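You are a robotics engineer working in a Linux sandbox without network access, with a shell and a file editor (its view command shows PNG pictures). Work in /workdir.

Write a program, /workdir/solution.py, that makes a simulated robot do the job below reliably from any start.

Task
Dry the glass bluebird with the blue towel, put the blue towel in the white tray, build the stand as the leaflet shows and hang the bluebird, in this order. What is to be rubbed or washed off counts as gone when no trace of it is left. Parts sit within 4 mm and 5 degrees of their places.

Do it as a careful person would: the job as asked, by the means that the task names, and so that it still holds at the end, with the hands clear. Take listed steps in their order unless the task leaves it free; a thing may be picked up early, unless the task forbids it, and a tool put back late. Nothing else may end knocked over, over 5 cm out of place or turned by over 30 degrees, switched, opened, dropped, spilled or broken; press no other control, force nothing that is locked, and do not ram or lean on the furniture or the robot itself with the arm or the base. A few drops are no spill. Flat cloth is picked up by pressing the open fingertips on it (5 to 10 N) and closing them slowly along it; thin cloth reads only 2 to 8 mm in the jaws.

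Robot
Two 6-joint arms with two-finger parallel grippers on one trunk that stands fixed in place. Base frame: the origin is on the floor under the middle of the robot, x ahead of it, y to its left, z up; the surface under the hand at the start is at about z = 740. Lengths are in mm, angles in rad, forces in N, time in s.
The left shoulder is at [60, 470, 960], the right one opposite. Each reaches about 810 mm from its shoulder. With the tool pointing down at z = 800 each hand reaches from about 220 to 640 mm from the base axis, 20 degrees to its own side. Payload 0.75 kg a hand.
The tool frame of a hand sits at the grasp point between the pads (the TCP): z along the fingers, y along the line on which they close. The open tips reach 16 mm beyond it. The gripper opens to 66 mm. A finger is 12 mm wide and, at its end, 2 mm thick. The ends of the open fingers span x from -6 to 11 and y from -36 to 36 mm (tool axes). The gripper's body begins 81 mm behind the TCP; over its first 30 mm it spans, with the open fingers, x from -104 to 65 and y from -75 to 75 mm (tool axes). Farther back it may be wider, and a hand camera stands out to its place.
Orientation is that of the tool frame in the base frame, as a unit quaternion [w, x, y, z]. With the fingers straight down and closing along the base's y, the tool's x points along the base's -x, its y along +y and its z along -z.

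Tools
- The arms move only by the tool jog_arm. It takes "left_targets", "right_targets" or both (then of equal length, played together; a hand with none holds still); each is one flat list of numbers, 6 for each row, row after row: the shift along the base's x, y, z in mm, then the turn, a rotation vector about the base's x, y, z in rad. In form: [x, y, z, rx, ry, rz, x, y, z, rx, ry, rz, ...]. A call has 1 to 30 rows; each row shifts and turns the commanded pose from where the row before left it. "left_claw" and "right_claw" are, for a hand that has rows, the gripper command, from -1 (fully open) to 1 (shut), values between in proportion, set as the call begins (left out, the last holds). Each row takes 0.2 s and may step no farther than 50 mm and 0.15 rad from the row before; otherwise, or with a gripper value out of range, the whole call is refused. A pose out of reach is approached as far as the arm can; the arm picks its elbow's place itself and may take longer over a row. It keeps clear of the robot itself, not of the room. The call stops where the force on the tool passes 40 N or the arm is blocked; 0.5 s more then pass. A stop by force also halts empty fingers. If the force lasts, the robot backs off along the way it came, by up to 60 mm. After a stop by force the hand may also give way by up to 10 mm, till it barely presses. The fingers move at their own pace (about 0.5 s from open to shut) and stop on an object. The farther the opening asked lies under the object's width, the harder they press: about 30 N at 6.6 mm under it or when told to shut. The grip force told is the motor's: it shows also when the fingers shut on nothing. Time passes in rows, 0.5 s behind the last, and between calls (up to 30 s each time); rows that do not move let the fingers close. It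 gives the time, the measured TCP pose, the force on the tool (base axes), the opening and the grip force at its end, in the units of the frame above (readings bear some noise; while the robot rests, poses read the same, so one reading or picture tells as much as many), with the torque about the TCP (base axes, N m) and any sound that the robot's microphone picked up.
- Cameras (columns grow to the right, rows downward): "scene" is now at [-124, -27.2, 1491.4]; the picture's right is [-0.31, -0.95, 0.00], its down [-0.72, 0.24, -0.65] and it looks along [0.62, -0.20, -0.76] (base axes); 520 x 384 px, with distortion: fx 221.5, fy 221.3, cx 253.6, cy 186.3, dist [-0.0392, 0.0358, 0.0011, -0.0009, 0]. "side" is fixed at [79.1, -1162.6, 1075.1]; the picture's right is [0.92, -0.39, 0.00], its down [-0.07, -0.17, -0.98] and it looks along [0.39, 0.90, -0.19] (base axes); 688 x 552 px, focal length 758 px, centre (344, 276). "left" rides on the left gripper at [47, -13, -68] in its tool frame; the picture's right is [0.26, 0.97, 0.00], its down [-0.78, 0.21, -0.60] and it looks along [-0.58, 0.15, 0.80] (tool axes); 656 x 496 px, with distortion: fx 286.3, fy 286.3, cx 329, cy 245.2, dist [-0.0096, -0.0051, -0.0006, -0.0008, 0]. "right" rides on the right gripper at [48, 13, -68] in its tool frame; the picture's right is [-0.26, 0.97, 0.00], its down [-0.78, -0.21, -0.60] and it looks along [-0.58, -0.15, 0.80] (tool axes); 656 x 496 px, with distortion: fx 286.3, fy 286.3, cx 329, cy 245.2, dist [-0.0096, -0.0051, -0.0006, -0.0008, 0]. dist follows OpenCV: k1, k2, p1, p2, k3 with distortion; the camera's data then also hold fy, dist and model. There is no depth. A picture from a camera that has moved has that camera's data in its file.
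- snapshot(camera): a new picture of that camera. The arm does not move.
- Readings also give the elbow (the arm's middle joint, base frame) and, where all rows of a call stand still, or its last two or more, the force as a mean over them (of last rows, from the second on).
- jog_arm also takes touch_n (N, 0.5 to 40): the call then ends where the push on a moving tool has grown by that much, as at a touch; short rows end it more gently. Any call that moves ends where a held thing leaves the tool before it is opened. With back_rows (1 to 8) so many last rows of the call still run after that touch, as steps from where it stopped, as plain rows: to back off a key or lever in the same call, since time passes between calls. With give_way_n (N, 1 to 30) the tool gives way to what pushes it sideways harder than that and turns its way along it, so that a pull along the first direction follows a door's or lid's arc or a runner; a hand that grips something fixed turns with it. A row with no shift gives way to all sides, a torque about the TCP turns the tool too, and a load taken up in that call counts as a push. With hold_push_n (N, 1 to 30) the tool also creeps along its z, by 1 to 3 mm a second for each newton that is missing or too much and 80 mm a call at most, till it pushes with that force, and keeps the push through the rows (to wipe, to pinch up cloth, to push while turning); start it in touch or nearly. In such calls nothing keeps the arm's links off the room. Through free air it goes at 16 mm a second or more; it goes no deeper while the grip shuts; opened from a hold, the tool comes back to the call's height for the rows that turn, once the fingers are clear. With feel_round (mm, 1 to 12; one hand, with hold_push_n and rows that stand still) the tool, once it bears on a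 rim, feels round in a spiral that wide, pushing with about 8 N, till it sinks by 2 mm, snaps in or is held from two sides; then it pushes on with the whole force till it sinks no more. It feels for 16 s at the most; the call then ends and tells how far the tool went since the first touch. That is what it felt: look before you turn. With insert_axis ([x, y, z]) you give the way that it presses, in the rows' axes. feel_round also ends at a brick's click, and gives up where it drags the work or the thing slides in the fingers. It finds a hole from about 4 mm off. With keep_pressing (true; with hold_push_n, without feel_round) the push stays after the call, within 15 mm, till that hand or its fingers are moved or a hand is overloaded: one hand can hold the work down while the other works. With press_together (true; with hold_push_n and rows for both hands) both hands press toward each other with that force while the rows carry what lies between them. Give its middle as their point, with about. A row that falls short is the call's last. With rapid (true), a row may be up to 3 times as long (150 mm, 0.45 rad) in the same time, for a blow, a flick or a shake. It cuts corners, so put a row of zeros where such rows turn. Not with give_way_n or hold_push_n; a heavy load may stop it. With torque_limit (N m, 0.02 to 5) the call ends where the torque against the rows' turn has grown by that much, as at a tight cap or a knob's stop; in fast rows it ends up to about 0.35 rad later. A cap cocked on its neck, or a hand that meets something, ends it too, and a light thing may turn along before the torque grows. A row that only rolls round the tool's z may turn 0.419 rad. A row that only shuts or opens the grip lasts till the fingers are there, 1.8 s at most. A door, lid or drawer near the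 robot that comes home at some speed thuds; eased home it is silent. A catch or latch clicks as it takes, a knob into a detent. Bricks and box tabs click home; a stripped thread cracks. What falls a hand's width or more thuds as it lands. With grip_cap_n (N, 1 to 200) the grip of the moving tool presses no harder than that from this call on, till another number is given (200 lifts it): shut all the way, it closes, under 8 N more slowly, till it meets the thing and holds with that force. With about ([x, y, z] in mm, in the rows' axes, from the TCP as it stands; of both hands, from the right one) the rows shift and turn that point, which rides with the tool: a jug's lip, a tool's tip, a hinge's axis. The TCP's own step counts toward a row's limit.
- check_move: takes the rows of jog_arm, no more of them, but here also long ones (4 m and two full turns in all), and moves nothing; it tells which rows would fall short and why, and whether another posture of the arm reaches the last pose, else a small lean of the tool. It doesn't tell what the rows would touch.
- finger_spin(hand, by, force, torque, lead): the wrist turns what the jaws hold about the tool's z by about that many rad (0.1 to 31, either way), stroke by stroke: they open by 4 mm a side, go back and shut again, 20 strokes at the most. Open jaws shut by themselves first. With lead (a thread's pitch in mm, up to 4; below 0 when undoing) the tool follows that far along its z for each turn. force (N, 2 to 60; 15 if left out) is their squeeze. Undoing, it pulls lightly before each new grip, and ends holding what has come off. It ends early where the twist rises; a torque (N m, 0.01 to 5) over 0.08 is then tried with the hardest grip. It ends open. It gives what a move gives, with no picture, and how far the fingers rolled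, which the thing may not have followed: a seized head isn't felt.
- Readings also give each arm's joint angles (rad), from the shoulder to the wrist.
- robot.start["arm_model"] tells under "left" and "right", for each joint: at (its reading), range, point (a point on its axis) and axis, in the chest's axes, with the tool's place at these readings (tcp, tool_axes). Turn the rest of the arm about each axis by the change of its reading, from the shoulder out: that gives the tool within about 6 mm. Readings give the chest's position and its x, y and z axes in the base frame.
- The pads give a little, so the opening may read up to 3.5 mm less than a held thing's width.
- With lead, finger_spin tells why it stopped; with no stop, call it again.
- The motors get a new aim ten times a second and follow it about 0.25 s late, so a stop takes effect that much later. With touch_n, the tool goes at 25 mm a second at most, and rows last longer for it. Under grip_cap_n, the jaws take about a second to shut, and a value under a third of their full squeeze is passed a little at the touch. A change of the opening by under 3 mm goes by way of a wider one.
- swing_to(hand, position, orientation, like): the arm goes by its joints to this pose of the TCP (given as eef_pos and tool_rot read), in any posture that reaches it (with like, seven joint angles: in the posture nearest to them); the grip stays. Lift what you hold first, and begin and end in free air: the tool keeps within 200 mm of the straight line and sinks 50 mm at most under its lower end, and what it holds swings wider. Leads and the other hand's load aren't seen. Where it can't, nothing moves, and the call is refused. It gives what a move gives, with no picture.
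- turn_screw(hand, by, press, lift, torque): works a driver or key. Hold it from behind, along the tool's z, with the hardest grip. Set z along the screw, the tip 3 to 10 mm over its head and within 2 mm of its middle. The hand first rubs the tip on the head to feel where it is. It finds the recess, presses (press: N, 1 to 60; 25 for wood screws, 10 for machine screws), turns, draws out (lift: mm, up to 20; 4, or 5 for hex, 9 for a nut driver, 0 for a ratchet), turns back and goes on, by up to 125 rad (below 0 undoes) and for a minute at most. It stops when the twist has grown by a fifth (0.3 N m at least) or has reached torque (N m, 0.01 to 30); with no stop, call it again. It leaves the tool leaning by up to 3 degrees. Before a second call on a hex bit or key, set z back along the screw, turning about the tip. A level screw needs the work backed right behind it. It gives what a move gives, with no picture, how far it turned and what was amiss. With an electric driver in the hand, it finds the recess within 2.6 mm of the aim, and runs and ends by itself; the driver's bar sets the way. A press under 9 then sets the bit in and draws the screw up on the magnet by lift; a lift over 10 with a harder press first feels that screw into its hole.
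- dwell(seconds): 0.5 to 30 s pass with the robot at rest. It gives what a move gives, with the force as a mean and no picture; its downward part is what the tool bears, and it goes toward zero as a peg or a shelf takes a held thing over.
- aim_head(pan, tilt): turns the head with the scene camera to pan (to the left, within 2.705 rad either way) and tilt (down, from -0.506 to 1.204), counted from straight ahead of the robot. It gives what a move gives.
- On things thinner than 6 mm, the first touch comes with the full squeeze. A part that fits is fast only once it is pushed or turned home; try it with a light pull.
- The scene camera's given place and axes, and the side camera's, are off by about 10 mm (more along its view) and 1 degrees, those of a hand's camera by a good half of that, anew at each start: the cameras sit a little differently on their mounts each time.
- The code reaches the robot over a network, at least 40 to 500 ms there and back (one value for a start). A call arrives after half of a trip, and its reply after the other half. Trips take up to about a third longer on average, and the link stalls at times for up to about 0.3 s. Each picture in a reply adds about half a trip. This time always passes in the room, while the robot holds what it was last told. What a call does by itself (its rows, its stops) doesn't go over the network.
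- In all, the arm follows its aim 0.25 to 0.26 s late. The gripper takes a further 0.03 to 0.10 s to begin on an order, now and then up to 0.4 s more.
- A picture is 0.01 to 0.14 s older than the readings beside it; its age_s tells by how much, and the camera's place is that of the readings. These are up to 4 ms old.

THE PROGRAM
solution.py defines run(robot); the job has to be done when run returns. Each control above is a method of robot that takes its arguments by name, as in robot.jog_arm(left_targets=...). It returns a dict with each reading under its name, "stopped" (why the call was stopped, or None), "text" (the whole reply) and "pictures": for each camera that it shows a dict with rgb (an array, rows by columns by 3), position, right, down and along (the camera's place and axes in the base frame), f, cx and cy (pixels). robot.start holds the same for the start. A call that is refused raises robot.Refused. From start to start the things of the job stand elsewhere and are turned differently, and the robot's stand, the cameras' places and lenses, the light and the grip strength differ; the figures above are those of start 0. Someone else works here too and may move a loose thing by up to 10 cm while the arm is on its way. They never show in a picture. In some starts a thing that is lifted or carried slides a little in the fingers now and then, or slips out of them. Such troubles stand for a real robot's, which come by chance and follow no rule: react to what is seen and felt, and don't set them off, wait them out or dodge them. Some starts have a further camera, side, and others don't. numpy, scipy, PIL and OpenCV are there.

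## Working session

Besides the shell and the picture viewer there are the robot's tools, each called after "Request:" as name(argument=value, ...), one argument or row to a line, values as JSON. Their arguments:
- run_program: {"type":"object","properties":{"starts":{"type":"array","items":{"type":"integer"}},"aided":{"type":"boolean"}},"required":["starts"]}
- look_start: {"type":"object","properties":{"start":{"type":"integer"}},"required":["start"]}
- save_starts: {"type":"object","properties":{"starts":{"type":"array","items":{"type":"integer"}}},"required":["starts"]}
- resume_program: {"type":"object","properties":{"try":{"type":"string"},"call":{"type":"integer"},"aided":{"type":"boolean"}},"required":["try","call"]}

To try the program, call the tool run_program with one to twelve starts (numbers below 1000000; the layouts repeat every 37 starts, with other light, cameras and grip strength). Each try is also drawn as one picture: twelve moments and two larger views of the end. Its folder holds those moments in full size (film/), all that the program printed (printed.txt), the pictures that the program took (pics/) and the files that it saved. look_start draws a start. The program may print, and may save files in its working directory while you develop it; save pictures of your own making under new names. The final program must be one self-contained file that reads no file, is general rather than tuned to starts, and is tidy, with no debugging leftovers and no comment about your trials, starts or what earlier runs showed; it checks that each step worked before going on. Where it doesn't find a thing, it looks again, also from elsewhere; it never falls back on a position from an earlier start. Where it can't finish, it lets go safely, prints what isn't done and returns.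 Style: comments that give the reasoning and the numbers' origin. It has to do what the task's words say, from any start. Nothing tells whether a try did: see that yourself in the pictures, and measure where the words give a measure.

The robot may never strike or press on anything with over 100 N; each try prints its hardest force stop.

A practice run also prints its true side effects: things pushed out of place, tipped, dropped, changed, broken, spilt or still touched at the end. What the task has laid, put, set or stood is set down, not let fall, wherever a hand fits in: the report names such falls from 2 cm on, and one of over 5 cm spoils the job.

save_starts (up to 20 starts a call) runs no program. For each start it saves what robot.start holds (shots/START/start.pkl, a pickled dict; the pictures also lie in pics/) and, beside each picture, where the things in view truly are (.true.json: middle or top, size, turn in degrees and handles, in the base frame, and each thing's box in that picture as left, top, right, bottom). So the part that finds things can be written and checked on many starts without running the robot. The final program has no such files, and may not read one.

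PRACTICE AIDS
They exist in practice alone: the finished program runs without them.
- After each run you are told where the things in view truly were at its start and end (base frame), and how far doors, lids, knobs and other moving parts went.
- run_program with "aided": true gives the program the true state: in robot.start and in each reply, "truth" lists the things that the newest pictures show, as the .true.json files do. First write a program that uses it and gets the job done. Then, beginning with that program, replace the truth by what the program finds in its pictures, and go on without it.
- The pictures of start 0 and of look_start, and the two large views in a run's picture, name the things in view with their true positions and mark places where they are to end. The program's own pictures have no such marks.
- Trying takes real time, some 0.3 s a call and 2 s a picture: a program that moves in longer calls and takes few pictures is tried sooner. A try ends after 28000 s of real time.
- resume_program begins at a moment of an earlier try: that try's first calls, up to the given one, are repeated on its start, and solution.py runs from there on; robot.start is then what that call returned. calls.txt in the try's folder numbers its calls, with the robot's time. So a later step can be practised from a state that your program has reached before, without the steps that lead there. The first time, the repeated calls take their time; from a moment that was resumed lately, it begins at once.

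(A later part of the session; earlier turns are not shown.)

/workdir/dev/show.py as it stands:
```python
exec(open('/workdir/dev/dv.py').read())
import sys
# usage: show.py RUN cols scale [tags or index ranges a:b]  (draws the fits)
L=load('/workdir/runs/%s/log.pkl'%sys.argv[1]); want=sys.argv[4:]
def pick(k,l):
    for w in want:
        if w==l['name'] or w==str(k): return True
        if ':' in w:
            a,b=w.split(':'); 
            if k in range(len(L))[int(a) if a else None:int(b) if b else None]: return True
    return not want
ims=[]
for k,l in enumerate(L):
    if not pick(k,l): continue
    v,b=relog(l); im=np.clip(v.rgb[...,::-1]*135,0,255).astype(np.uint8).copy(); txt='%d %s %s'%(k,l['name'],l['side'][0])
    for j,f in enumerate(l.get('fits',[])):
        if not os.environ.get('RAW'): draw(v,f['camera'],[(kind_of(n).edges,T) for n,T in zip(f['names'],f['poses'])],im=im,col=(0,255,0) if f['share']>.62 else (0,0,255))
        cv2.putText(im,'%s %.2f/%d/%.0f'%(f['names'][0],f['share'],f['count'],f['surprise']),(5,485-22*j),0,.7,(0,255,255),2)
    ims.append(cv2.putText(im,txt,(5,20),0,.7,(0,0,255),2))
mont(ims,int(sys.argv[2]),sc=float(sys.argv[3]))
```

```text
truly, at the start (base frame, mm): blue towel middle [333.0, 0.0, 748.0], its own corners [[266.0, 81.0, 746.0], [266.0, -82.0, 750.0], [405.0, -71.0, 748.0], [405.0, 71.0, 755.0]], 83% lying open; glass bluebird middle [441.0, 170.0, 787.0], turned -90.0 degrees; dish top [394.0, -360.0, 744.0], turned 79.0 degrees; slate stand base middle [484.0, -87.0, 757.0], turned 77.0 degrees; brass upright middle [545.0, -230.0, 847.0], turned -90.0 degrees; brass upright middle [545.0, -280.0, 847.0], turned -90.0 degrees; oak cross bar middle [667.0, -319.0, 748.0], turned -41.0 degrees; brass hook middle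 [644.0, -328.0, 746.0], turned -156.0 degrees; mailer left front ear middle [294.0, -829.0, 741.0], turned to -0.0 degrees (shut 90.0, open 0.0); mailer left inner wall middle [390.0, -733.0, 741.0], turned to 0.0 degrees (shut 90.0, open 0.0); mailer left wall top middle [390.0, -773.0, 741.0], turned to 0.0 degrees (shut 90.0, open 0.0); mailer left outer wall middle [390.0, -814.0, 741.0], turned to -0.0 degrees (shut 90.0, open 0.0); heart case middle [325.0, -605.0, 748.0], turned -90.0 degrees; wax pot middle [420.0, -605.0, 748.0], turned -90.0 degrees; mailer left back ear middle [485.0, -829.0, 741.0], turned to 0.0 degrees (shut 90.0, open 0.0); mailer front wall middle [293.0, -950.0, 741.0], turned to -0.0 degrees (shut 90.0, open 0.0)
truly, at the end (base frame, mm): blue towel middle [394.0, -356.0, 758.0], its own corners [[366.0, -274.0, 774.0], [315.0, -392.0, 771.0], [445.0, -431.0, 752.0], [466.0, -329.0, 763.0]], 54% lying open; glass bluebird middle [385.0, -62.0, 867.0], turned 154.0 degrees; dish top [394.0, -360.0, 744.0], turned 79.0 degrees; slate stand base middle [360.0, -86.0, 757.0], turned 137.0 degrees; brass upright middle [306.0, -33.0, 847.0], turned -168.0 degrees; brass upright middle [416.0, -135.0, 847.0], turned -162.0 degrees; oak cross bar middle [362.0, -83.0, 938.0], turned 137.0 degrees; brass hook middle [374.0, -70.0, 943.0], turned 137.0 degrees; heart case middle [325.0, -605.0, 748.0], turned -90.0 degrees; wax pot middle [420.0, -605.0, 748.0], turned -90.0 degrees; mailer left inner wall middle [390.0, -733.0, 741.0], turned to 0.0 degrees (shut 90.0, open 0.0); buffer middle [510.0, -605.0, 748.0], turned -90.0 degrees; white tray middle [394.0, -360.0, 752.0], turned 79.0 degrees; mailer left wall top middle [390.0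, -773.0, 741.0], turned to 0.0 degrees (shut 90.0, open 0.0); mailer left front ear middle [294.0, -829.0, 741.0], turned to -0.0 degrees (shut 90.0, open 0.0); mailer left outer wall middle [390.0, -814.0, 741.0], turned to -0.0 degrees (shut 90.0, open 0.0)
truly, parts that move: mailer left front ear turns from 90 (shut) to 0 (open) degrees: -0 at the start, -0 to -0 on the way, -0 at the end; mailer left inner wall turns from 90 (shut) to 0 (open) degrees: 0 at the start, 0 to 0 on the way, 0 at the end; mailer left wall top turns from 90 (shut) to 0 (open) degrees: 0 at the start, 0 to 0 on the way, 0 at the end; mailer left outer wall turns from 90 (shut) to 0 (open) degrees: -0 at the start, -0 to -0 on the way, -0 at the end; mailer left back ear turns from 90 (shut) to 0 (open) degrees: 0 at the start, 0 to 0 on the way, 0 at the end; mailer front wall turns from 90 (shut) to 0 (open) degrees: -0 at the start, -0 to -0 on the way, -0 at the end; light switch rocker turns from -7 (shut) to 7 (open) degrees: 7 at the start, 7 to 7 on the way, 7 at the end; mailer left lid wing turns from 90 (shut) to 0 (open) degrees: 0 at the start, 0 to 0 on the way, 0 at the end
clock 858.1 looks 104

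start 217: the program ran to its end; ended at 793 s after 383 calls; force stops 0; side effects: none; picture: runs/020_start217/film.png
truly, at the start (base frame, mm): blue towel middle [383.0, 50.0, 748.0], its own corners [[316.0, 131.0, 746.0], [316.0, -32.0, 750.0], [455.0, -21.0, 748.0], [455.0, 121.0, 755.0]], 83% lying open; glass bluebird middle [491.0, 220.0, 787.0], turned -90.0 degrees; dish top [373.0, -201.0, 744.0], turned -91.0 degrees; slate stand base middle [553.0, 20.0, 757.0], turned 66.0 degrees; brass upright middle [595.0, -180.0, 847.0], turned -90.0 degrees; brass upright middle [595.0, -230.0, 847.0], turned -90.0 degrees; oak cross bar middle [656.0, -411.0, 748.0], turned 1.0 degrees; brass hook middle [530.0, -155.0, 746.0], turned 160.0 degrees; mailer left front ear middle [344.0, -779.0, 741.0], turned to -0.0 degrees (shut 90.0, open 0.0); mailer left inner wall middle [440.0, -683.0, 741.0], turned to 0.0 degrees (shut 90.0, open 0.0); mailer left wall top middle [440.0, -723.0, 741.0], turned to 0.0 degrees (shut 90.0, open 0.0); mailer left outer wall middle [440.0, -764.0, 741.0], turned to -0.0 degrees (shut 90.0, open 0.0); heart case middle [375.0, -555.0, 748.0], turned -90.0 degrees; wax pot middle [470.0, -555.0, 748.0], turned -90.0 degrees; mailer front wall middle [343.0, -900.0, 741.0], turned to -0.0 degrees (shut 90.0, open 0.0); mailer left back ear middle [535.0, -779.0, 741.0], turned to 0.0 degrees (shut 90.0, open 0.0)
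truly, at the end (base frame, mm): blue towel middle [373.0, -211.0, 755.0], its own corners [[405.0, -292.0, 763.0], [439.0, -147.0, 761.0], [313.0, -137.0, 761.0], [312.0, -279.0, 759.0]], 66% lying open; glass bluebird middle [406.0, 3.0, 867.0], turned 167.0 degrees; dish top [373.0, -201.0, 744.0], turned -91.0 degrees; slate stand base middle [396.0, -29.0, 757.0], turned 167.0 degrees; brass upright middle [323.0, -12.0, 847.0], turned -57.0 degrees; brass upright middle [470.0, -45.0, 847.0], turned -147.0 degrees; oak cross bar middle [396.0, -27.0, 938.0], turned -13.0 degrees; brass hook middle [401.0, -9.0, 943.0], turned 167.0 degrees; heart case middle [375.0, -555.0, 748.0], turned -90.0 degrees; wax pot middle [470.0, -555.0, 748.0], turned -90.0 degrees; mailer left inner wall middle [440.0, -683.0, 741.0], turned to 0.0 degrees (shut 90.0, open 0.0); mailer left wall top middle [440.0, -723.0, 741.0], turned to 0.0 degrees (shut 90.0, open 0.0); mailer left front ear middle [344.0, -779.0, 741.0], turned to -0.0 degrees (shut 90.0, open 0.0); mailer left outer wall middle [440.0, -764.0, 741.0], turned to -0.0 degrees (shut 90.0, open 0.0); buffer middle [560.0, -555.0, 748.0], turned -90.0 degrees; mailer left back ear middle [535.0, -779.0, 741.0], turned to 0.0 degrees (shut 90.0, open 0.0)
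truly, parts that move: mailer left front ear turns from 90 (shut) to 0 (open) degrees: -0 at the start, -0 to -0 on the way, -0 at the end; mailer left inner wall turns from 90 (shut) to 0 (open) degrees: 0 at the start, 0 to 0 on the way, 0 at the end; mailer left wall top turns from 90 (shut) to 0 (open) degrees: 0 at the start, 0 to 0 on the way, 0 at the end; mailer left outer wall turns from 90 (shut) to 0 (open) degrees: -0 at the start, -0 to -0 on the way, -0 at the end; mailer front wall turns from 90 (shut) to 0 (open) degrees: -0 at the start, -0 to -0 on the way, -0 at the end; mailer left back ear turns from 90 (shut) to 0 (open) degrees: 0 at the start, 0 to 0 on the way, 0 at the end; mailer left lid wing turns from 90 (shut) to 0 (open) degrees: 0 at the start, 0 to 0 on the way, 0 at the end
Trouble: the base is not where it was
clock 792.7 looks 105

start 220: the program ran to its end; ended at 772 s after 382 calls; force stops 0; side effects: none; picture: runs/020_start220/film.png
truly, at the start (base frame, mm): blue towel middle [383.0, -50.0, 748.0], its own corners [[316.0, 31.0, 746.0], [316.0, -132.0, 750.0], [455.0, -121.0, 748.0], [455.0, 21.0, 755.0]], 83% lying open; glass bluebird middle [491.0, 120.0, 787.0], turned -90.0 degrees; dish top [389.0, -316.0, 744.0], turned -96.0 degrees; slate stand base middle [517.0, -73.0, 757.0], turned 95.0 degrees; brass upright middle [595.0, -280.0, 847.0], turned -90.0 degrees; brass upright middle [595.0, -330.0, 847.0], turned -90.0 degrees; oak cross bar middle [527.0, -297.0, 748.0], turned -84.0 degrees; brass hook middle [667.0, -342.0, 746.0], turned -106.0 degrees; heart case middle [375.0, -655.0, 748.0], turned -90.0 degrees; mailer left front ear middle [344.0, -879.0, 741.0],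 turned to -0.0 degrees (shut 90.0, open 0.0); mailer left inner wall middle [440.0, -783.0, 741.0], turned to 0.0 degrees (shut 90.0, open 0.0); mailer left wall top middle [440.0, -823.0, 741.0], turned to 0.0 degrees (shut 90.0, open 0.0); mailer left outer wall middle [440.0, -864.0, 741.0], turned to -0.0 degrees (shut 90.0, open 0.0); wax pot middle [470.0, -655.0, 748.0], turned -90.0 degrees; mailer front wall middle [343.0, -1000.0, 741.0], turned to -0.0 degrees (shut 90.0, open 0.0); mailer left back ear middle [535.0, -879.0, 741.0], turned to 0.0 degrees (shut 90.0, open 0.0)
truly, at the end (base frame, mm): blue towel middle [390.0, -328.0, 758.0], its own corners [[421.0, -398.0, 750.0], [453.0, -273.0, 759.0], [320.0, -292.0, 774.0], [330.0, -339.0, 773.0]], 44% lying open; glass bluebird middle [386.0, -88.0, 867.0], turned 175.0 degrees; dish top [389.0, -316.0, 744.0], turned -96.0 degrees; slate stand base middle [381.0, -122.0, 757.0], turned 176.0 degrees; brass upright middle [306.0, -116.0, 847.0], turned -48.0 degrees; brass upright middle [456.0, -125.0, 847.0], turned -152.0 degrees; oak cross bar middle [381.0, -119.0, 938.0], turned -3.0 degrees; brass hook middle [382.0, -101.0, 943.0], turned 177.0 degrees; heart case middle [375.0, -655.0, 748.0], turned -90.0 degrees; wax pot middle [470.0, -655.0, 748.0], turned -90.0 degrees; white tray middle [389.0, -316.0, 752.0], turned -96.0 degrees; mailer left inner wall middle [440.0, -783.0, 741.0], turned to 0.0 degrees (shut 90.0, open 0.0); buffer middle [560.0, -655.0, 748.0], turned -90.0 degrees; mailer left wall top middle [440.0, -823.0, 741.0], turned to 0.0 degrees (shut 90.0, open 0.0)
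truly, parts that move: mailer left front ear turns from 90 (shut) to 0 (open) degrees: -0 at the start, -0 to -0 on the way, -0 at the end; mailer left inner wall turns from 90 (shut) to 0 (open) degrees: 0 at the start, 0 to 0 on the way, 0 at the end; mailer left wall top turns from 90 (shut) to 0 (open) degrees: 0 at the start, 0 to 0 on the way, 0 at the end; mailer left outer wall turns from 90 (shut) to 0 (open) degrees: -0 at the start, -0 to -0 on the way, -0 at the end; mailer front wall turns from 90 (shut) to 0 (open) degrees: -0 at the start, -0 to -0 on the way, -0 at the end; mailer left back ear turns from 90 (shut) to 0 (open) degrees: 0 at the start, 0 to 0 on the way, 0 at the end
Trouble: the jaws read 0.1 mm on the hook
Trouble: the hook is not where it was
clock 771.7 looks 106

start 187: the program ran to its end; ended at 871 s after 423 calls; force stops 0; side effects: none; picture: runs/020_start187/film.png
truly, at the start (base frame, mm): blue towel middle [333.0, 0.0, 748.0], its own corners [[266.0, 81.0, 746.0], [266.0, -82.0, 750.0], [405.0, -70.0, 748.0], [405.0, 71.0, 755.0]], 83% lying open; glass bluebird middle [441.0, 170.0, 787.0], turned -90.0 degrees; dish top [377.0, -290.0, 744.0], turned -96.0 degrees; slate stand base middle [544.0, -85.0, 757.0], turned 87.0 degrees; brass upright middle [545.0, -230.0, 847.0], turned -90.0 degrees; brass upright middle [545.0, -280.0, 847.0], turned -90.0 degrees; oak cross bar middle [714.0, -411.0, 748.0], turned -115.0 degrees; mailer left inner wall middle [390.0, -733.0, 741.0], turned to 0.0 degrees (shut 90.0, open 0.0); mailer left wall top middle [390.0, -773.0, 741.0], turned to 0.0 degrees (shut 90.0, open 0.0); mailer left front ear middle [295.0, -828.0, 741.0], turned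 to -0.0 degrees (shut 90.0, open 0.0); mailer left outer wall middle [390.0, -814.0, 741.0], turned to -0.0 degrees (shut 90.0, open 0.0); heart case middle [325.0, -605.0, 748.0], turned -90.0 degrees; wax pot middle [420.0, -605.0, 748.0], turned -90.0 degrees; mailer left back ear middle [485.0, -828.0, 741.0], turned to 0.0 degrees (shut 90.0, open 0.0); mailer front wall middle [294.0, -950.0, 741.0], turned to -0.0 degrees (shut 90.0, open 0.0); mailer middle [390.0, -950.0, 741.0], turned -90.0 degrees
truly, at the end (base frame, mm): blue towel middle [376.0, -282.0, 754.0], its own corners [[340.0, -202.0, 764.0], [302.0, -336.0, 759.0], [425.0, -364.0, 753.0], [438.0, -223.0, 772.0]], 63% lying open; glass bluebird middle [417.0, -68.0, 867.0], turned 152.0 degrees; dish top [377.0, -290.0, 744.0], turned -96.0 degrees; slate stand base middle [399.0, -97.0, 757.0], turned 152.0 degrees; brass upright middle [333.0, -61.0, 847.0], turned -174.0 degrees; brass upright middle [466.0, -130.0, 847.0], turned -148.0 degrees; oak cross bar middle [400.0, -95.0, 938.0], turned 153.0 degrees; brass hook middle [409.0, -78.0, 943.0], turned 153.0 degrees; heart case middle [325.0, -605.0, 748.0], turned -90.0 degrees; wax pot middle [420.0, -605.0, 748.0], turned -90.0 degrees; mailer left inner wall middle [390.0, -733.0, 741.0], turned to 0.0 degrees (shut 90.0, open 0.0); buffer middle [510.0, -605.0, 748.0], turned -90.0 degrees; mailer left wall top middle [390.0, -773.0, 741.0], turned to 0.0 degrees (shut 90.0, open 0.0); mailer left front ear middle [295.0, -828.0, 741.0], turned to -0.0 degrees (shut 90.0, open 0.0); mailer left outer wall middle [390.0, -814.0, 741.0], turned to -0.0 degrees (shut 90.0, open 0.0); white tray middle [377.0, -290.0, 752.0],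 turned -96.0 degrees
truly, parts that move: mailer left inner wall turns from 90 (shut) to 0 (open) degrees: 0 at the start, 0 to 0 on the way, 0 at the end; mailer left wall top turns from 90 (shut) to 0 (open) degrees: 0 at the start, 0 to 0 on the way, 0 at the end; mailer left front ear turns from 90 (shut) to 0 (open) degrees: -0 at the start, -0 to -0 on the way, -0 at the end; mailer left outer wall turns from 90 (shut) to 0 (open) degrees: -0 at the start, -0 to -0 on the way, -0 at the end; mailer left back ear turns from 90 (shut) to 0 (open) degrees: 0 at the start, 0 to 0 on the way, 0 at the end; mailer front wall turns from 90 (shut) to 0 (open) degrees: -0 at the start, -0 to -0 on the way, -0 at the end; mailer left lid wing turns from 90 (shut) to 0 (open) degrees: 0 at the start, 0 to 0 on the way, 0 at the end
Trouble: the hook has shifted under the fingers
Trouble: the jaws read 8.4 mm on the hook
clock 871.0 looks 120

start 195: the program ran to its end; ended at 962 s after 473 calls; force stops 0; side effects: none; picture: runs/020_start195/film.png
truly, at the start (base frame, mm): blue towel middle [383.0, 100.0, 748.0], its own corners [[316.0, 181.0, 746.0], [316.0, 18.0, 750.0], [455.0, 29.0, 748.0], [455.0, 171.0, 755.0]], 83% lying open; glass bluebird middle [491.0, 270.0, 787.0], turned -90.0 degrees; dish top [384.0, -171.0, 744.0], turned -92.0 degrees; slate stand base middle [533.0, 81.0, 757.0], turned 81.0 degrees; brass upright middle [595.0, -130.0, 847.0], turned -90.0 degrees; brass upright middle [595.0, -180.0, 847.0], turned -90.0 degrees; oak cross bar middle [524.0, -289.0, 748.0], turned 107.0 degrees; brass hook middle [536.0, -240.0, 754.0], turned -107.0 degrees; mailer left front ear middle [344.0, -729.0,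 741.0], turned to -0.0 degrees (shut 90.0, open 0.0); mailer left wall top middle [440.0, -673.0, 741.0], turned to 0.0 degrees (shut 90.0, open 0.0); mailer left outer wall middle [440.0, -714.0, 741.0], turned to -0.0 degrees (shut 90.0, open 0.0); mailer left inner wall middle [440.0, -633.0, 741.0], turned to 0.0 degrees (shut 90.0, open 0.0); heart case middle [375.0, -505.0, 748.0], turned -90.0 degrees; mailer front wall middle [343.0, -850.0, 741.0], turned to -0.0 degrees (shut 90.0, open 0.0); mailer left back ear middle [535.0, -729.0, 741.0], turned to 0.0 degrees (shut 90.0, open 0.0); mailer middle [440.0, -850.0, 741.0], turned -90.0 degrees
truly, at the end (base frame, mm): blue towel middle [384.0, -182.0, 755.0], its own corners [[453.0, -163.0, 754.0], [338.0, -111.0, 768.0], [353.0, -236.0, 772.0], [427.0, -248.0, 749.0]], 43% lying open; glass bluebird middle [424.0, 26.0, 867.0], turned 173.0 degrees; dish top [384.0, -171.0, 744.0], turned -92.0 degrees; slate stand base middle [418.0, -8.0, 757.0], turned 174.0 degrees; brass upright middle [344.0, 2.0, 847.0], turned 178.0 degrees; brass upright middle [493.0, -15.0, 847.0], turned -140.0 degrees; oak cross bar middle [418.0, -6.0, 938.0], turned -7.0 degrees; brass hook middle [419.0, 13.0, 943.0], turned 173.0 degrees; heart case middle [375.0, -505.0, 748.0], turned -90.0 degrees; mailer left inner wall middle [440.0, -633.0, 741.0], turned to 0.0 degrees (shut 90.0, open 0.0); mailer left front ear middle [344.0, -729.0, 741.0], turned to -0.0 degrees (shut 90.0, open 0.0); wax pot middle [470.0, -505.0, 748.0], turned -90.0 degrees; mailer left wall top middle [440.0, -673.0, 741.0], turned to 0.0 degrees (shut 90.0, open 0.0); mailer left outer wall middle [440.0, -714.0, 741.0], turned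 to -0.0 degrees (shut 90.0, open 0.0); buffer middle [560.0, -505.0, 748.0], turned -90.0 degrees; mailer front wall middle [343.0, -850.0, 741.0], turned to -0.0 degrees (shut 90.0, open 0.0)
truly, parts that move: mailer left front ear turns from 90 (shut) to 0 (open) degrees: -0 at the start, -0 to -0 on the way, -0 at the end; mailer left wall top turns from 90 (shut) to 0 (open) degrees: 0 at the start, 0 to 0 on the way, 0 at the end; mailer left outer wall turns from 90 (shut) to 0 (open) degrees: -0 at the start, -0 to -0 on the way, -0 at the end; mailer left inner wall turns from 90 (shut) to 0 (open) degrees: 0 at the start, 0 to 0 on the way, 0 at the end; mailer front wall turns from 90 (shut) to 0 (open) degrees: -0 at the start, -0 to -0 on the way, -0 at the end; mailer left back ear turns from 90 (shut) to 0 (open) degrees: 0 at the start, 0 to 0 on the way, 0 at the end; mailer left lid wing turns from 90 (shut) to 0 (open) degrees: 0 at the start, 0 to 0 on the way, 0 at the end
Trouble: the second upright and the base could not be seen together
Trouble: the second upright slipped out of the right hand
clock 961.9 looks 127

start 204: the program ran to its end; ended at 699 s after 371 calls; force stops 0; side effects: none; picture: runs/020_start204/film.png
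truly, at the start (base frame, mm): blue towel middle [333.0, 100.0, 748.0], its own corners [[266.0, 181.0, 746.0], [266.0, 18.0, 750.0], [405.0, 29.0, 748.0], [405.0, 171.0, 755.0]], 83% lying open; glass bluebird middle [441.0, 270.0, 787.0], turned -90.0 degrees; dish top [355.0, -204.0, 744.0], turned -87.0 degrees; slate stand base middle [505.0, 70.0, 757.0], turned -70.0 degrees; brass upright middle [545.0, -130.0, 847.0], turned -90.0 degrees; brass upright middle [545.0, -180.0, 847.0], turned -90.0 degrees; oak cross bar middle [651.0, -300.0, 748.0], turned -163.0 degrees; brass hook middle [664.0, -303.0, 763.0], turned 91.0 degrees; mailer left wall top middle [390.0, -673.0, 741.0], turned to 0.0 degrees (shut 90.0, open 0.0); mailer left outer wall middle [390.0, -714.0, 741.0], turned to -0.0 degrees (shut 90.0, open 0.0); mailer left inner wall middle [390.0, -633.0, 741.0], turned to 0.0 degrees (shut 90.0, open 0.0); mailer left front ear middle [294.0, -729.0, 741.0], turned to -0.0 degrees (shut 90.0, open 0.0); mailer left back ear middle [485.0, -729.0, 741.0], turned to 0.0 degrees (shut 90.0, open 0.0); heart case middle [325.0, -505.0, 748.0], turned -90.0 degrees; wax pot middle [420.0, -505.0, 748.0], turned -90.0 degrees; mailer middle [390.0, -850.0, 741.0], turned -90.0 degrees
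truly, at the end (base frame, mm): blue towel middle [360.0, -206.0, 754.0], its own corners [[304.0, -138.0, 752.0], [303.0, -275.0, 767.0], [432.0, -260.0, 769.0], [412.0, -139.0, 765.0]], 60% lying open; glass bluebird middle [408.0, 42.0, 867.0], turned -100.0 degrees; dish top [355.0, -204.0, 744.0], turned -87.0 degrees; slate stand base middle [441.0, 36.0, 757.0], turned -97.0 degrees; brass upright middle [431.0, -39.0, 847.0], turned -83.0 degrees; brass upright middle [448.0, 110.0, 847.0], turned -83.0 degrees; oak cross bar middle [439.0, 36.0, 938.0], turned -97.0 degrees; brass hook middle [420.0, 39.0, 943.0], turned -97.0 degrees; heart case middle [325.0, -505.0, 748.0], turned -90.0 degrees; wax pot middle [420.0, -505.0, 748.0], turned -90.0 degrees; mailer left inner wall middle [390.0, -633.0, 741.0], turned to 0.0 degrees (shut 90.0, open 0.0); mailer left wall top middle [390.0, -673.0, 741.0], turned to 0.0 degrees (shut 90.0, open 0.0); mailer left front ear middle [294.0, -729.0, 741.0], turned to -0.0 degrees (shut 90.0, open 0.0); mailer left outer wall middle [390.0, -714.0, 741.0], turned to -0.0 degrees (shut 90.0, open 0.0); buffer middle [510.0, -505.0, 748.0], turned -90.0 degrees; mailer left back ear middle [485.0, -729.0, 741.0], turned to 0.0 degrees (shut 90.0, open 0.0)
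truly, parts that move: mailer left wall top turns from 90 (shut) to 0 (open) degrees: 0 at the start, 0 to 0 on the way, 0 at the end; mailer left outer wall turns from 90 (shut) to 0 (open) degrees: -0 at the start, -0 to -0 on the way, -0 at the end; mailer left inner wall turns from 90 (shut) to 0 (open) degrees: 0 at the start, 0 to 0 on the way, 0 at the end; mailer left front ear turns from 90 (shut) to 0 (open) degrees: -0 at the start, -0 to -0 on the way, -0 at the end; mailer left back ear turns from 90 (shut) to 0 (open) degrees: 0 at the start, 0 to 0 on the way, 0 at the end; mailer left lid wing turns from 90 (shut) to 0 (open) degrees: 0 at the start, 0 to 0 on the way, 0 at the end
Trouble: the hook has shifted under the fingers
clock 699.0 looks 105

start 192: the program ran to its end; ended at 968 s after 444 calls; force stops 0; side effects: none; picture: runs/020_start192/film.png
truly, at the start (base frame, mm): blue towel middle [383.0, 0.0, 748.0], its own corners [[316.0, 81.0, 746.0], [316.0, -82.0, 750.0], [455.0, -70.0, 748.0], [455.0, 71.0, 755.0]], 83% lying open; glass bluebird middle [491.0, 170.0, 787.0], turned -90.0 degrees; dish top [387.0, -297.0, 744.0], turned -77.0 degrees; slate stand base middle [536.0, -29.0, 757.0], turned -78.0 degrees; brass upright middle [595.0, -230.0, 847.0], turned -90.0 degrees; brass upright middle [595.0, -280.0, 847.0], turned -90.0 degrees; oak cross bar middle [533.0, -296.0, 748.0], turned -79.0 degrees; brass hook middle [638.0, -356.0, 765.0], turned -95.0 degrees; mailer left front ear middle [345.0, -828.0, 741.0], turned to -0.0 degrees (shut 90.0, open 0.0); mailer left inner wall middle [440.0, -733.0, 741.0], turned to 0.0 degrees (shut 90.0, open 0.0); heart case middle [375.0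, -605.0, 748.0], turned -90.0 degrees; mailer left wall top middle [440.0, -773.0, 741.0], turned to 0.0 degrees (shut 90.0, open 0.0); mailer left outer wall middle [440.0, -814.0, 741.0], turned to -0.0 degrees (shut 90.0, open 0.0); wax pot middle [470.0, -605.0, 748.0], turned -90.0 degrees; mailer front wall middle [344.0, -950.0, 741.0], turned to -0.0 degrees (shut 90.0, open 0.0); mailer left back ear middle [535.0, -828.0, 741.0], turned to 0.0 degrees (shut 90.0, open 0.0)
truly, at the end (base frame, mm): blue towel middle [378.0, -293.0, 755.0], its own corners [[457.0, -346.0, 748.0], [436.0, -224.0, 757.0], [304.0, -235.0, 752.0], [326.0, -365.0, 765.0]], 63% lying open; glass bluebird middle [413.0, -49.0, 867.0], turned -129.0 degrees; dish top [387.0, -297.0, 744.0], turned -77.0 degrees; slate stand base middle [439.0, -68.0, 757.0], turned -126.0 degrees; brass upright middle [394.0, -129.0, 847.0], turned -49.0 degrees; brass upright middle [481.0, -7.0, 847.0], turned -67.0 degrees; oak cross bar middle [436.0, -68.0, 938.0], turned -125.0 degrees; brass hook middle [421.0, -58.0, 943.0], turned -124.0 degrees; heart case middle [375.0, -605.0, 748.0], turned -90.0 degrees; wax pot middle [470.0, -605.0, 748.0], turned -90.0 degrees; mailer left inner wall middle [440.0, -733.0, 741.0], turned to 0.0 degrees (shut 90.0, open 0.0); mailer left wall top middle [440.0, -773.0, 741.0], turned to 0.0 degrees (shut 90.0, open 0.0); buffer middle [560.0, -605.0, 748.0], turned -90.0 degrees; mailer left front ear middle [345.0, -828.0, 741.0], turned to -0.0 degrees (shut 90.0, open 0.0); white tray middle [387.0, -297.0, 752.0], turned -77.0 degrees; mailer left outer wall middle [440.0, -814.0, 741.0], turned to -0.0 degrees (shut 90.0, open 0.0)
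truly, parts that move: mailer left front ear turns from 90 (shut) to 0 (open) degrees: -0 at the start, -0 to -0 on the way, -0 at the end; mailer left inner wall turns from 90 (shut) to 0 (open) degrees: 0 at the start, 0 to 0 on the way, 0 at the end; mailer left wall top turns from 90 (shut) to 0 (open) degrees: 0 at the start, 0 to 0 on the way, 0 at the end; mailer left outer wall turns from 90 (shut) to 0 (open) degrees: -0 at the start, -0 to -0 on the way, -0 at the end; mailer front wall turns from 90 (shut) to 0 (open) degrees: -0 at the start, -0 to -0 on the way, -0 at the end; mailer left back ear turns from 90 (shut) to 0 (open) degrees: 0 at the start, 0 to 0 on the way, 0 at the end; mailer left lid wing turns from 90 (shut) to 0 (open) degrees: 0 at the start, 0 to 0 on the way, 0 at the end
Trouble: the bird slipped out of the left hand
Trouble: the jaws read 0.0 mm on the bird
Trouble: the bird is not where it was
Trouble: the bird is not where it was
clock 967.9 looks 123

start 196: the program ran to its end; ended at 739 s after 343 calls; force stops 0; side effects: none; picture: runs/020_start196/film.png
truly, at the start (base frame, mm): blue towel middle [333.0, 100.0, 748.0], its own corners [[266.0, 181.0, 746.0], [266.0, 18.0, 750.0], [405.0, 29.0, 748.0], [405.0, 171.0, 755.0]], 83% lying open; glass bluebird middle [441.0, 270.0, 787.0], turned -90.0 degrees; dish top [363.0, -166.0, 744.0], turned 87.0 degrees; slate stand base middle [479.0, 89.0, 757.0], turned -99.0 degrees; brass upright middle [545.0, -130.0, 847.0], turned -90.0 degrees; brass upright middle [545.0, -180.0, 847.0], turned -90.0 degrees; oak cross bar middle [498.0, -154.0, 748.0], turned 90.0 degrees; brass hook middle [481.0, -316.0, 746.0], turned -14.0 degrees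; mailer left wall top middle [390.0, -673.0, 741.0], turned to 0.0 degrees (shut 90.0, open 0.0); mailer left inner wall middle [390.0, -633.0, 741.0], turned to 0.0 degrees (shut 90.0, open 0.0); mailer left outer wall middle [390.0, -714.0, 741.0], turned to -0.0 degrees (shut 90.0, open 0.0); mailer left front ear middle [294.0, -729.0, 741.0], turned to -0.0 degrees (shut 90.0, open 0.0); mailer left back ear middle [485.0, -729.0, 741.0], turned to 0.0 degrees (shut 90.0, open 0.0); heart case middle [325.0, -505.0, 748.0], turned -90.0 degrees; wax pot middle [420.0, -505.0, 748.0], turned -90.0 degrees; mailer middle [390.0, -850.0, 741.0], turned -90.0 degrees
truly, at the end (base frame, mm): blue towel middle [369.0, -160.0, 758.0], its own corners [[426.0, -96.0, 763.0], [346.0, -99.0, 775.0], [336.0, -223.0, 762.0], [420.0, -227.0, 773.0]], 40% lying open; glass bluebird middle [404.0, 83.0, 867.0], turned -176.0 degrees; dish top [363.0, -166.0, 744.0], turned 87.0 degrees; slate stand base middle [405.0, 51.0, 757.0], turned -175.0 degrees; brass upright middle [331.0, 45.0, 847.0], turned 21.0 degrees; brass upright middle [480.0, 58.0, 847.0], turned -146.0 degrees; oak cross bar middle [405.0, 52.0, 938.0], turned 5.0 degrees; brass hook middle [403.0, 70.0, 943.0], turned -175.0 degrees; heart case middle [325.0, -505.0, 748.0], turned -90.0 degrees; wax pot middle [420.0, -505.0, 748.0], turned -90.0 degrees; mailer left inner wall middle [390.0, -633.0, 741.0], turned to 0.0 degrees (shut 90.0, open 0.0); mailer left wall top middle [390.0, -673.0, 741.0], turned to 0.0 degrees (shut 90.0, open 0.0); mailer left front ear middle [294.0, -729.0, 741.0], turned to -0.0 degrees (shut 90.0, open 0.0); mailer left outer wall middle [390.0, -714.0, 741.0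], turned to -0.0 degrees (shut 90.0, open 0.0); buffer middle [510.0, -505.0, 748.0], turned -90.0 degrees; mailer left back ear middle [485.0, -729.0, 741.0], turned to 0.0 degrees (shut 90.0, open 0.0)
truly, parts that move: mailer left wall top turns from 90 (shut) to 0 (open) degrees: 0 at the start, 0 to 0 on the way, 0 at the end; mailer left inner wall turns from 90 (shut) to 0 (open) degrees: 0 at the start, 0 to 0 on the way, 0 at the end; mailer left outer wall turns from 90 (shut) to 0 (open) degrees: -0 at the start, -0 to -0 on the way, -0 at the end; mailer left front ear turns from 90 (shut) to 0 (open) degrees: -0 at the start, -0 to -0 on the way, -0 at the end; mailer left back ear turns from 90 (shut) to 0 (open) degrees: 0 at the start, 0 to 0 on the way, 0 at the end; light switch rocker turns from -7 (shut) to 7 (open) degrees: 7 at the start, 7 to 7 on the way, 7 at the end
clock 738.9 looks 98

start 193: the program ran to its end; ended at 747 s after 361 calls; force stops 0; side effects: none; picture: runs/020_start193/film.png
truly, at the start (base frame, mm): blue towel middle [333.0, 0.0, 748.0], its own corners [[266.0, 81.0, 746.0], [266.0, -82.0, 750.0], [405.0, -70.0, 748.0], [405.0, 71.0, 755.0]], 83% lying open; glass bluebird middle [441.0, 170.0, 787.0], turned -90.0 degrees; dish top [378.0, -306.0, 744.0], turned 116.0 degrees; slate stand base middle [498.0, -11.0, 757.0], turned 115.0 degrees; brass upright middle [545.0, -230.0, 847.0], turned -90.0 degrees; brass upright middle [545.0, -280.0, 847.0], turned -90.0 degrees; oak cross bar middle [663.0, -372.0, 748.0], turned 84.0 degrees; brass hook middle [579.0, -229.0, 746.0], turned -154.0 degrees; mailer left inner wall middle [390.0, -733.0, 741.0], turned to 0.0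 degrees (shut 90.0, open 0.0); mailer left wall top middle [390.0, -773.0, 741.0], turned to 0.0 degrees (shut 90.0, open 0.0); heart case middle [325.0, -605.0, 748.0], turned -90.0 degrees; mailer left front ear middle [295.0, -828.0, 741.0], turned to -0.0 degrees (shut 90.0, open 0.0); mailer left outer wall middle [390.0, -814.0, 741.0], turned to -0.0 degrees (shut 90.0, open 0.0); wax pot middle [420.0, -605.0, 748.0], turned -90.0 degrees; mailer left back ear middle [485.0, -828.0, 741.0], turned to 0.0 degrees (shut 90.0, open 0.0); buffer middle [510.0, -605.0, 748.0], turned -90.0 degrees
truly, at the end (base frame, mm): blue towel middle [377.0, -301.0, 756.0], its own corners [[294.0, -278.0, 766.0], [370.0, -379.0, 751.0], [448.0, -325.0, 770.0], [410.0, -231.0, 770.0]], 49% lying open; glass bluebird middle [420.0, -30.0, 867.0], turned 169.0 degrees; dish top [378.0, -306.0, 744.0], turned 116.0 degrees; slate stand base middle [411.0, -63.0, 757.0], turned 171.0 degrees; brass upright middle [337.0, -49.0, 847.0], turned -48.0 degrees; brass upright middle [485.0, -74.0, 847.0], turned -144.0 degrees; oak cross bar middle [411.0, -61.0, 938.0], turned -10.0 degrees; brass hook middle [415.0, -42.0, 943.0], turned 170.0 degrees; heart case middle [325.0, -605.0, 748.0], turned -90.0 degrees; wax pot middle [420.0, -605.0, 748.0], turned -90.0 degrees; mailer left inner wall middle [390.0, -733.0, 741.0], turned to 0.0 degrees (shut 90.0, open 0.0); buffer middle [510.0, -605.0, 748.0], turned -90.0 degrees; mailer left wall top middle [390.0, -773.0, 741.0], turned to 0.0 degrees (shut 90.0, open 0.0); white tray middle [378.0, -306.0, 752.0], turned 116.0 degrees; mailer left front ear middle [295.0, -828.0, 741.0], turned to -0.0 degrees (shut 90.0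, open 0.0); mailer left outer wall middle [390.0, -814.0, 741.0], turned to -0.0 degrees (shut 90.0, open 0.0)
truly, parts that move: mailer left inner wall turns from 90 (shut) to 0 (open) degrees: 0 at the start, 0 to 0 on the way, 0 at the end; mailer left wall top turns from 90 (shut) to 0 (open) degrees: 0 at the start, 0 to 0 on the way, 0 at the end; mailer left front ear turns from 90 (shut) to 0 (open) degrees: -0 at the start, -0 to -0 on the way, -0 at the end; mailer left outer wall turns from 90 (shut) to 0 (open) degrees: -0 at the start, -0 to -0 on the way, -0 at the end; mailer left back ear turns from 90 (shut) to 0 (open) degrees: 0 at the start, 0 to 0 on the way, 0 at the end; mailer left lid wing turns from 90 (shut) to 0 (open) degrees: 0 at the start, 0 to 0 on the way, 0 at the end; light switch rocker turns from -7 (shut) to 7 (open) degrees: 7 at the start, 7 to 7 on the way, 7 at the end
Trouble: the bar has been moved
clock 747.4 looks 103
```

```bash
cd /workdir; sed -n '/mount hook/,$p' runs/020_start213/trace.txt | cut -c1-150 | head -150
```

```text
  524  68 mount hook
  524  68   locate hook
  541  69     fit hook 0.92/63/1 d0.3/0.2
  541  69   choose hook <5.45,R,6134> at [16.4  4.2 14.5] way [-0.8 -0.2 -0.6] close [-0.2  1.  -0.1] slant 0.23
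  541  69   take R hook 6134
  548  70     NOFIT hook 0.16/75/1 d0.5/0.2
  548  70     TROUBLE the hook is not where it was
  548  70 recover
  553  70 mount hook
  553  70   locate hook
  557  71     NOFIT hook 0.05/62/0 d0.1/0.0
  557  71     spot_hook .
  566  73       fit hook 0.89/164/4 d3.0/5.3
  566  73   choose hook <8.33,R,5708> at [16.6 -8.8  4.5] way [-0.9  0.4 -0.1] close [ 0.4  0.9 -0.2] slant 0.50
  566  73   relay hook . -> <G411:6.4,.> 3s
  566  73   choose hook <9.37,R,5350> at [18.2 -0.   1.2] way [-0.9  0.   0.4] close [ 0. -1.  0.] slant 0.00
  566  73   take R hook 5708
  576  74     fit hook 0.80/25/0 d0.2/0.3
  578  75     fit hook 1.00/17/1 d0.2/0.6
  584  76     NOFIT hook 0.12/25/0 d0.1/0.1
  596  76     TROUBLE the hook slipped out of the right hand
  596  76 recover
  600  76   line miss [ 1.7 -4.4 -3.5] F [ 3.  2. -6.] gap 14.1
  604  76 mount hook
  604  76   locate hook
  608  77     spot_hook .
  617  79       fit hook 0.96/166/1 d1.7/5.7
  617  79   locate hook
  622  80     fit hook 0.96/85/1 d0.2/0.2
  622  80   choose hook <6.36,R,5812> at [18.6 -2.8  7.5] way [-0.9  0.2 -0.2] close [0.1 0.9 0.4] slant 0.48
  622  80   take R hook 5812
  627  81     fit hook 0.93/30/1 d0.2/0.5
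  629  82     fit hook 0.95/22/0 d0.1/0.0
  631  83     fit hook 0.85/13/0 d0.0/0.2
  638  83     TROUBLE the jaws read 26.9 mm on the hook
  638  83 recover
  642  83   line miss [-0.2 -0.5 -3.3] F [-0. -1. -6.] gap 41.0
  645  83 mount hook
  645  83   locate hook
  649  84     fit hook 0.57/84/4 d0.4/0.2
  649  84   choose hook <6.82,R,5912> at [18.2 -2.8 10.1] way [-0.9  0.2 -0.4] close [0.  0.9 0.5] slant 0.48
  649  84   take R hook 5912
  653  85     NOFIT hook 0.53/15/0 d0.1/0.0
  653  85     TROUBLE the hook is not where it was
  653  85 recover
  656  85 mount hook
  656  85   locate hook
  659  86     fit hook 0.57/81/2 d0.2/0.1
  659  86   choose hook <8.37,R,5812> at [18.6 -2.8  7.5] way [-0.9  0.2 -0.2] close [0.1 0.9 0.4] slant 0.48
  659  86   relay hook . -> <G461:6.4,.> 3s
  659  86   choose hook <9.32,R,5350> at [18.2 -0.   1.2] way [-0.9  0.   0.4] close [ 0. -1.  0.] slant 0.00
  659  86   take R hook 5812
  666  87     NOFIT hook 0.44/32/0 d0.1/0.0
  666  87     TROUBLE the hook is not where it was
  666  87 recover
  668  87 mount hook
  668  87   locate hook
  672  88     NOFIT hook 0.53/80/0 d0.1/0.0
  672  88     spot_hook .
  680  90       fit hook 0.98/137/8 d4.5/22.1
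  680  90   choose hook <8.79,R,5714> at [18.4 -3.5  4.7] way [-1.   0.2 -0.1] close [0.2 1.  0.2] slant 0.31
  680  90   relay hook . -> <G421:6.4,.> 2s
  680  90   choose hook <9.30,R,5350> at [18.2 -0.   1.2] way [-0.9  0.   0.4] close [ 0. -1.  0.] slant 0.00
  680  90   take R hook 5714
  690  91     fit hook 1.00/47/2 d0.6/0.4
  692  92     fit hook 0.95/44/0 d0.0/0.1
  693  93     fit hook 0.54/35/1 d0.1/0.1
  706  93     line miss [-2.7  0.5 -8.3] F [11.  4. -7.] gap 13.0
  708  93     line miss [-1.9  2.7 -6.8] F [ 0.  0. -7.] gap 13.0
  708  93     check_hold R
  708  94       fit hook 0.98/60/0 d1.2/2.3
  708  94   best_goal R G1:0.0 -> (553,12,946;-96) 0s
  708  94   insert R . 19.30 . 120
  713  94     check_hold R
  713  95       fit hook 0.98/63/0 d0.2/0.6
  714  95     line miss [-0.2 -1.  -2.4] F [-7. -3.  3.] gap 13.0
  714  95     line_up R . 120
  720  96       fit base 0.97/160/1 d0.0/0.0
  720  96       fit first upright 0.57/40/0 d0.0/0.0
  720  96       fit second upright 0.87/54/0 d0.0/0.0
  720  96       fit bar 0.74/102/0 d0.3/0.2
  720  96       fit hook 0.94/81/2 d0.3/0.1
  725  97       fit base 0.62/34/0 d0.0/0.0
  725  97       fit first upright 0.91/69/0 d0.0/0.1
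  725  97       fit bar 0.91/85/1 d0.1/0.1
  725  97       fit hook 0.91/82/0 d0.1/0.2
  731  98       fit base 0.77/57/0 d0.0/0.0
  731  98       fit second upright 0.90/50/0 d0.0/0.2
  731  98       fit bar 0.77/64/1 d0.1/0.2
  731  98       fit hook 0.90/79/2 d0.0/0.1
  733  98     line miss [0.5 0.3 3.7] F [2. 0. 3.] gap 12.9
  733  99     fit base 0.77/56/0 d0.0/0.0
  733  99     fit second upright 0.92/49/0 d0.0/0.0
  733  99     fit bar 0.76/63/0 d0.0/0.1
  733  99     fit hook 0.90/78/0 d0.0/0.1
  735  99     line miss [ 0.6  0.3 -1.1] F [4. 3. 3.] gap 12.9
  735 100     fit base 0.73/56/0 d0.0/0.0
  735 100     fit second upright 0.92/49/0 d0.0/0.0
  735 100     fit bar 0.60/62/0 d0.0/0.0
  735 100     fit hook 0.99/78/1 d0.0/0.0
  737 100     line miss [-1.1  0.2 -2.2] F [-4. -1.  3.] gap 12.9
  738 100     line miss [-0.   0.4  8. ] F [-7. -4.  8.] gap 12.9
  741 100     TROUBLE the hook sticks 5 mm above its seat
  741 100 recover
  744 100   line miss [ -1.3  -0.9 -17. ] F [ 9.  5. -8.] gap 12.9
  747 100 mount hook
  747 100   locate base
  752 101     fit base 0.99/161/0 d0.0/0.0
  752 101   best_goal R G1:0.0 -> (553,12,946;-96) 0s
  752 101   insert R . 19.30 . 120
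  754 101     check_hold R
  754 102       fit hook 1.00/60/0 d0.2/0.0
  756 102     line miss [-0.2 -1.3 -1.6] F [0. 0. 3.] gap 12.9
  756 102     line_up R . 120
  758 103       fit base 0.90/184/0 d0.0/0.0
  758 103       fit first upright 0.90/63/0 d0.0/0.0
  758 103       fit second upright 0.85/40/0 d0.0/0.0
  758 103       fit bar 0.94/84/0 d0.0/0.0
  758 103       fit hook 0.90/77/1 d0.2/0.5
  764 104       NOFIT base 1.00/11/0 d0.0/0.0
  764 104       fit second upright 1.00/34/0 d0.0/0.0
  764 104       fit bar 0.88/68/1 d0.1/0.0
  764 104       fit hook 0.97/78/2 d0.1/0.2
  766 104     line miss [-1.1  1.  -1. ] F [-1. -0.  4.] gap 12.9
  766 105     NOFIT base 1.00/11/0 d0.0/0.0
  766 105     fit second upright 1.00/34/0 d0.0/0.0
  766 105     fit bar 0.80/61/0 d0.0/0.0
  766 105     fit hook 0.99/78/1 d0.0/0.1
  767 105     line miss [-1.1  0.6 -2.1] F [-3. -1.  4.] gap 12.9
  767 106     NOFIT base 1.00/11/0 d0.0/0.0
  767 106     fit second upright 1.00/34/0 d0.0/0.0
  767 106     fit bar 0.84/55/0 d0.0/0.0
  767 106     fit hook 1.00/78/1 d0.0/0.1
  769 106     line miss [1.1 0.2 2. ] F [1. 2. 3.] gap 12.9
  771 106     line miss [1.3 0.5 8.4] F [-8. -4.  7.] gap 12.9
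  773 106     TROUBLE the hook sticks 5 mm above its seat
  773 106 recover
  776 106   line miss [  0.2  -0.9 -14.3] F [16.  8. -6.] gap 12.9
  780 106 mount hook
  780 106   locate base
  785 107     NOFIT base 0.89/163/0 d0.0/0.0
  785 107     NOFIT base 0.89/159/0 d3.8/1.5
  785 107     fit base 0.89/163/0 d0.0/0.0
  785 107   best_goal R G1:0.0 -> (553,12,946;-96) 0s
  785 107   insert R . 19.30 . 120
  787 107     check_hold R
  787 108       fit hook 1.00/60/0 d0.2/0.3
  789 108     line miss [ 2.  -0.4  1. ] F [2. 1. 3.] gap 12.9
  789 108     line_up R . 120
  793 109       fit base 0.94/34/0 d0.0/0.0
```

```bash
cd /workdir && python3 dev/show.py 020_start213 4 0.62 72 73 74 75 79 80 82 83 89 92 93 99
```

```text
(no output)
```

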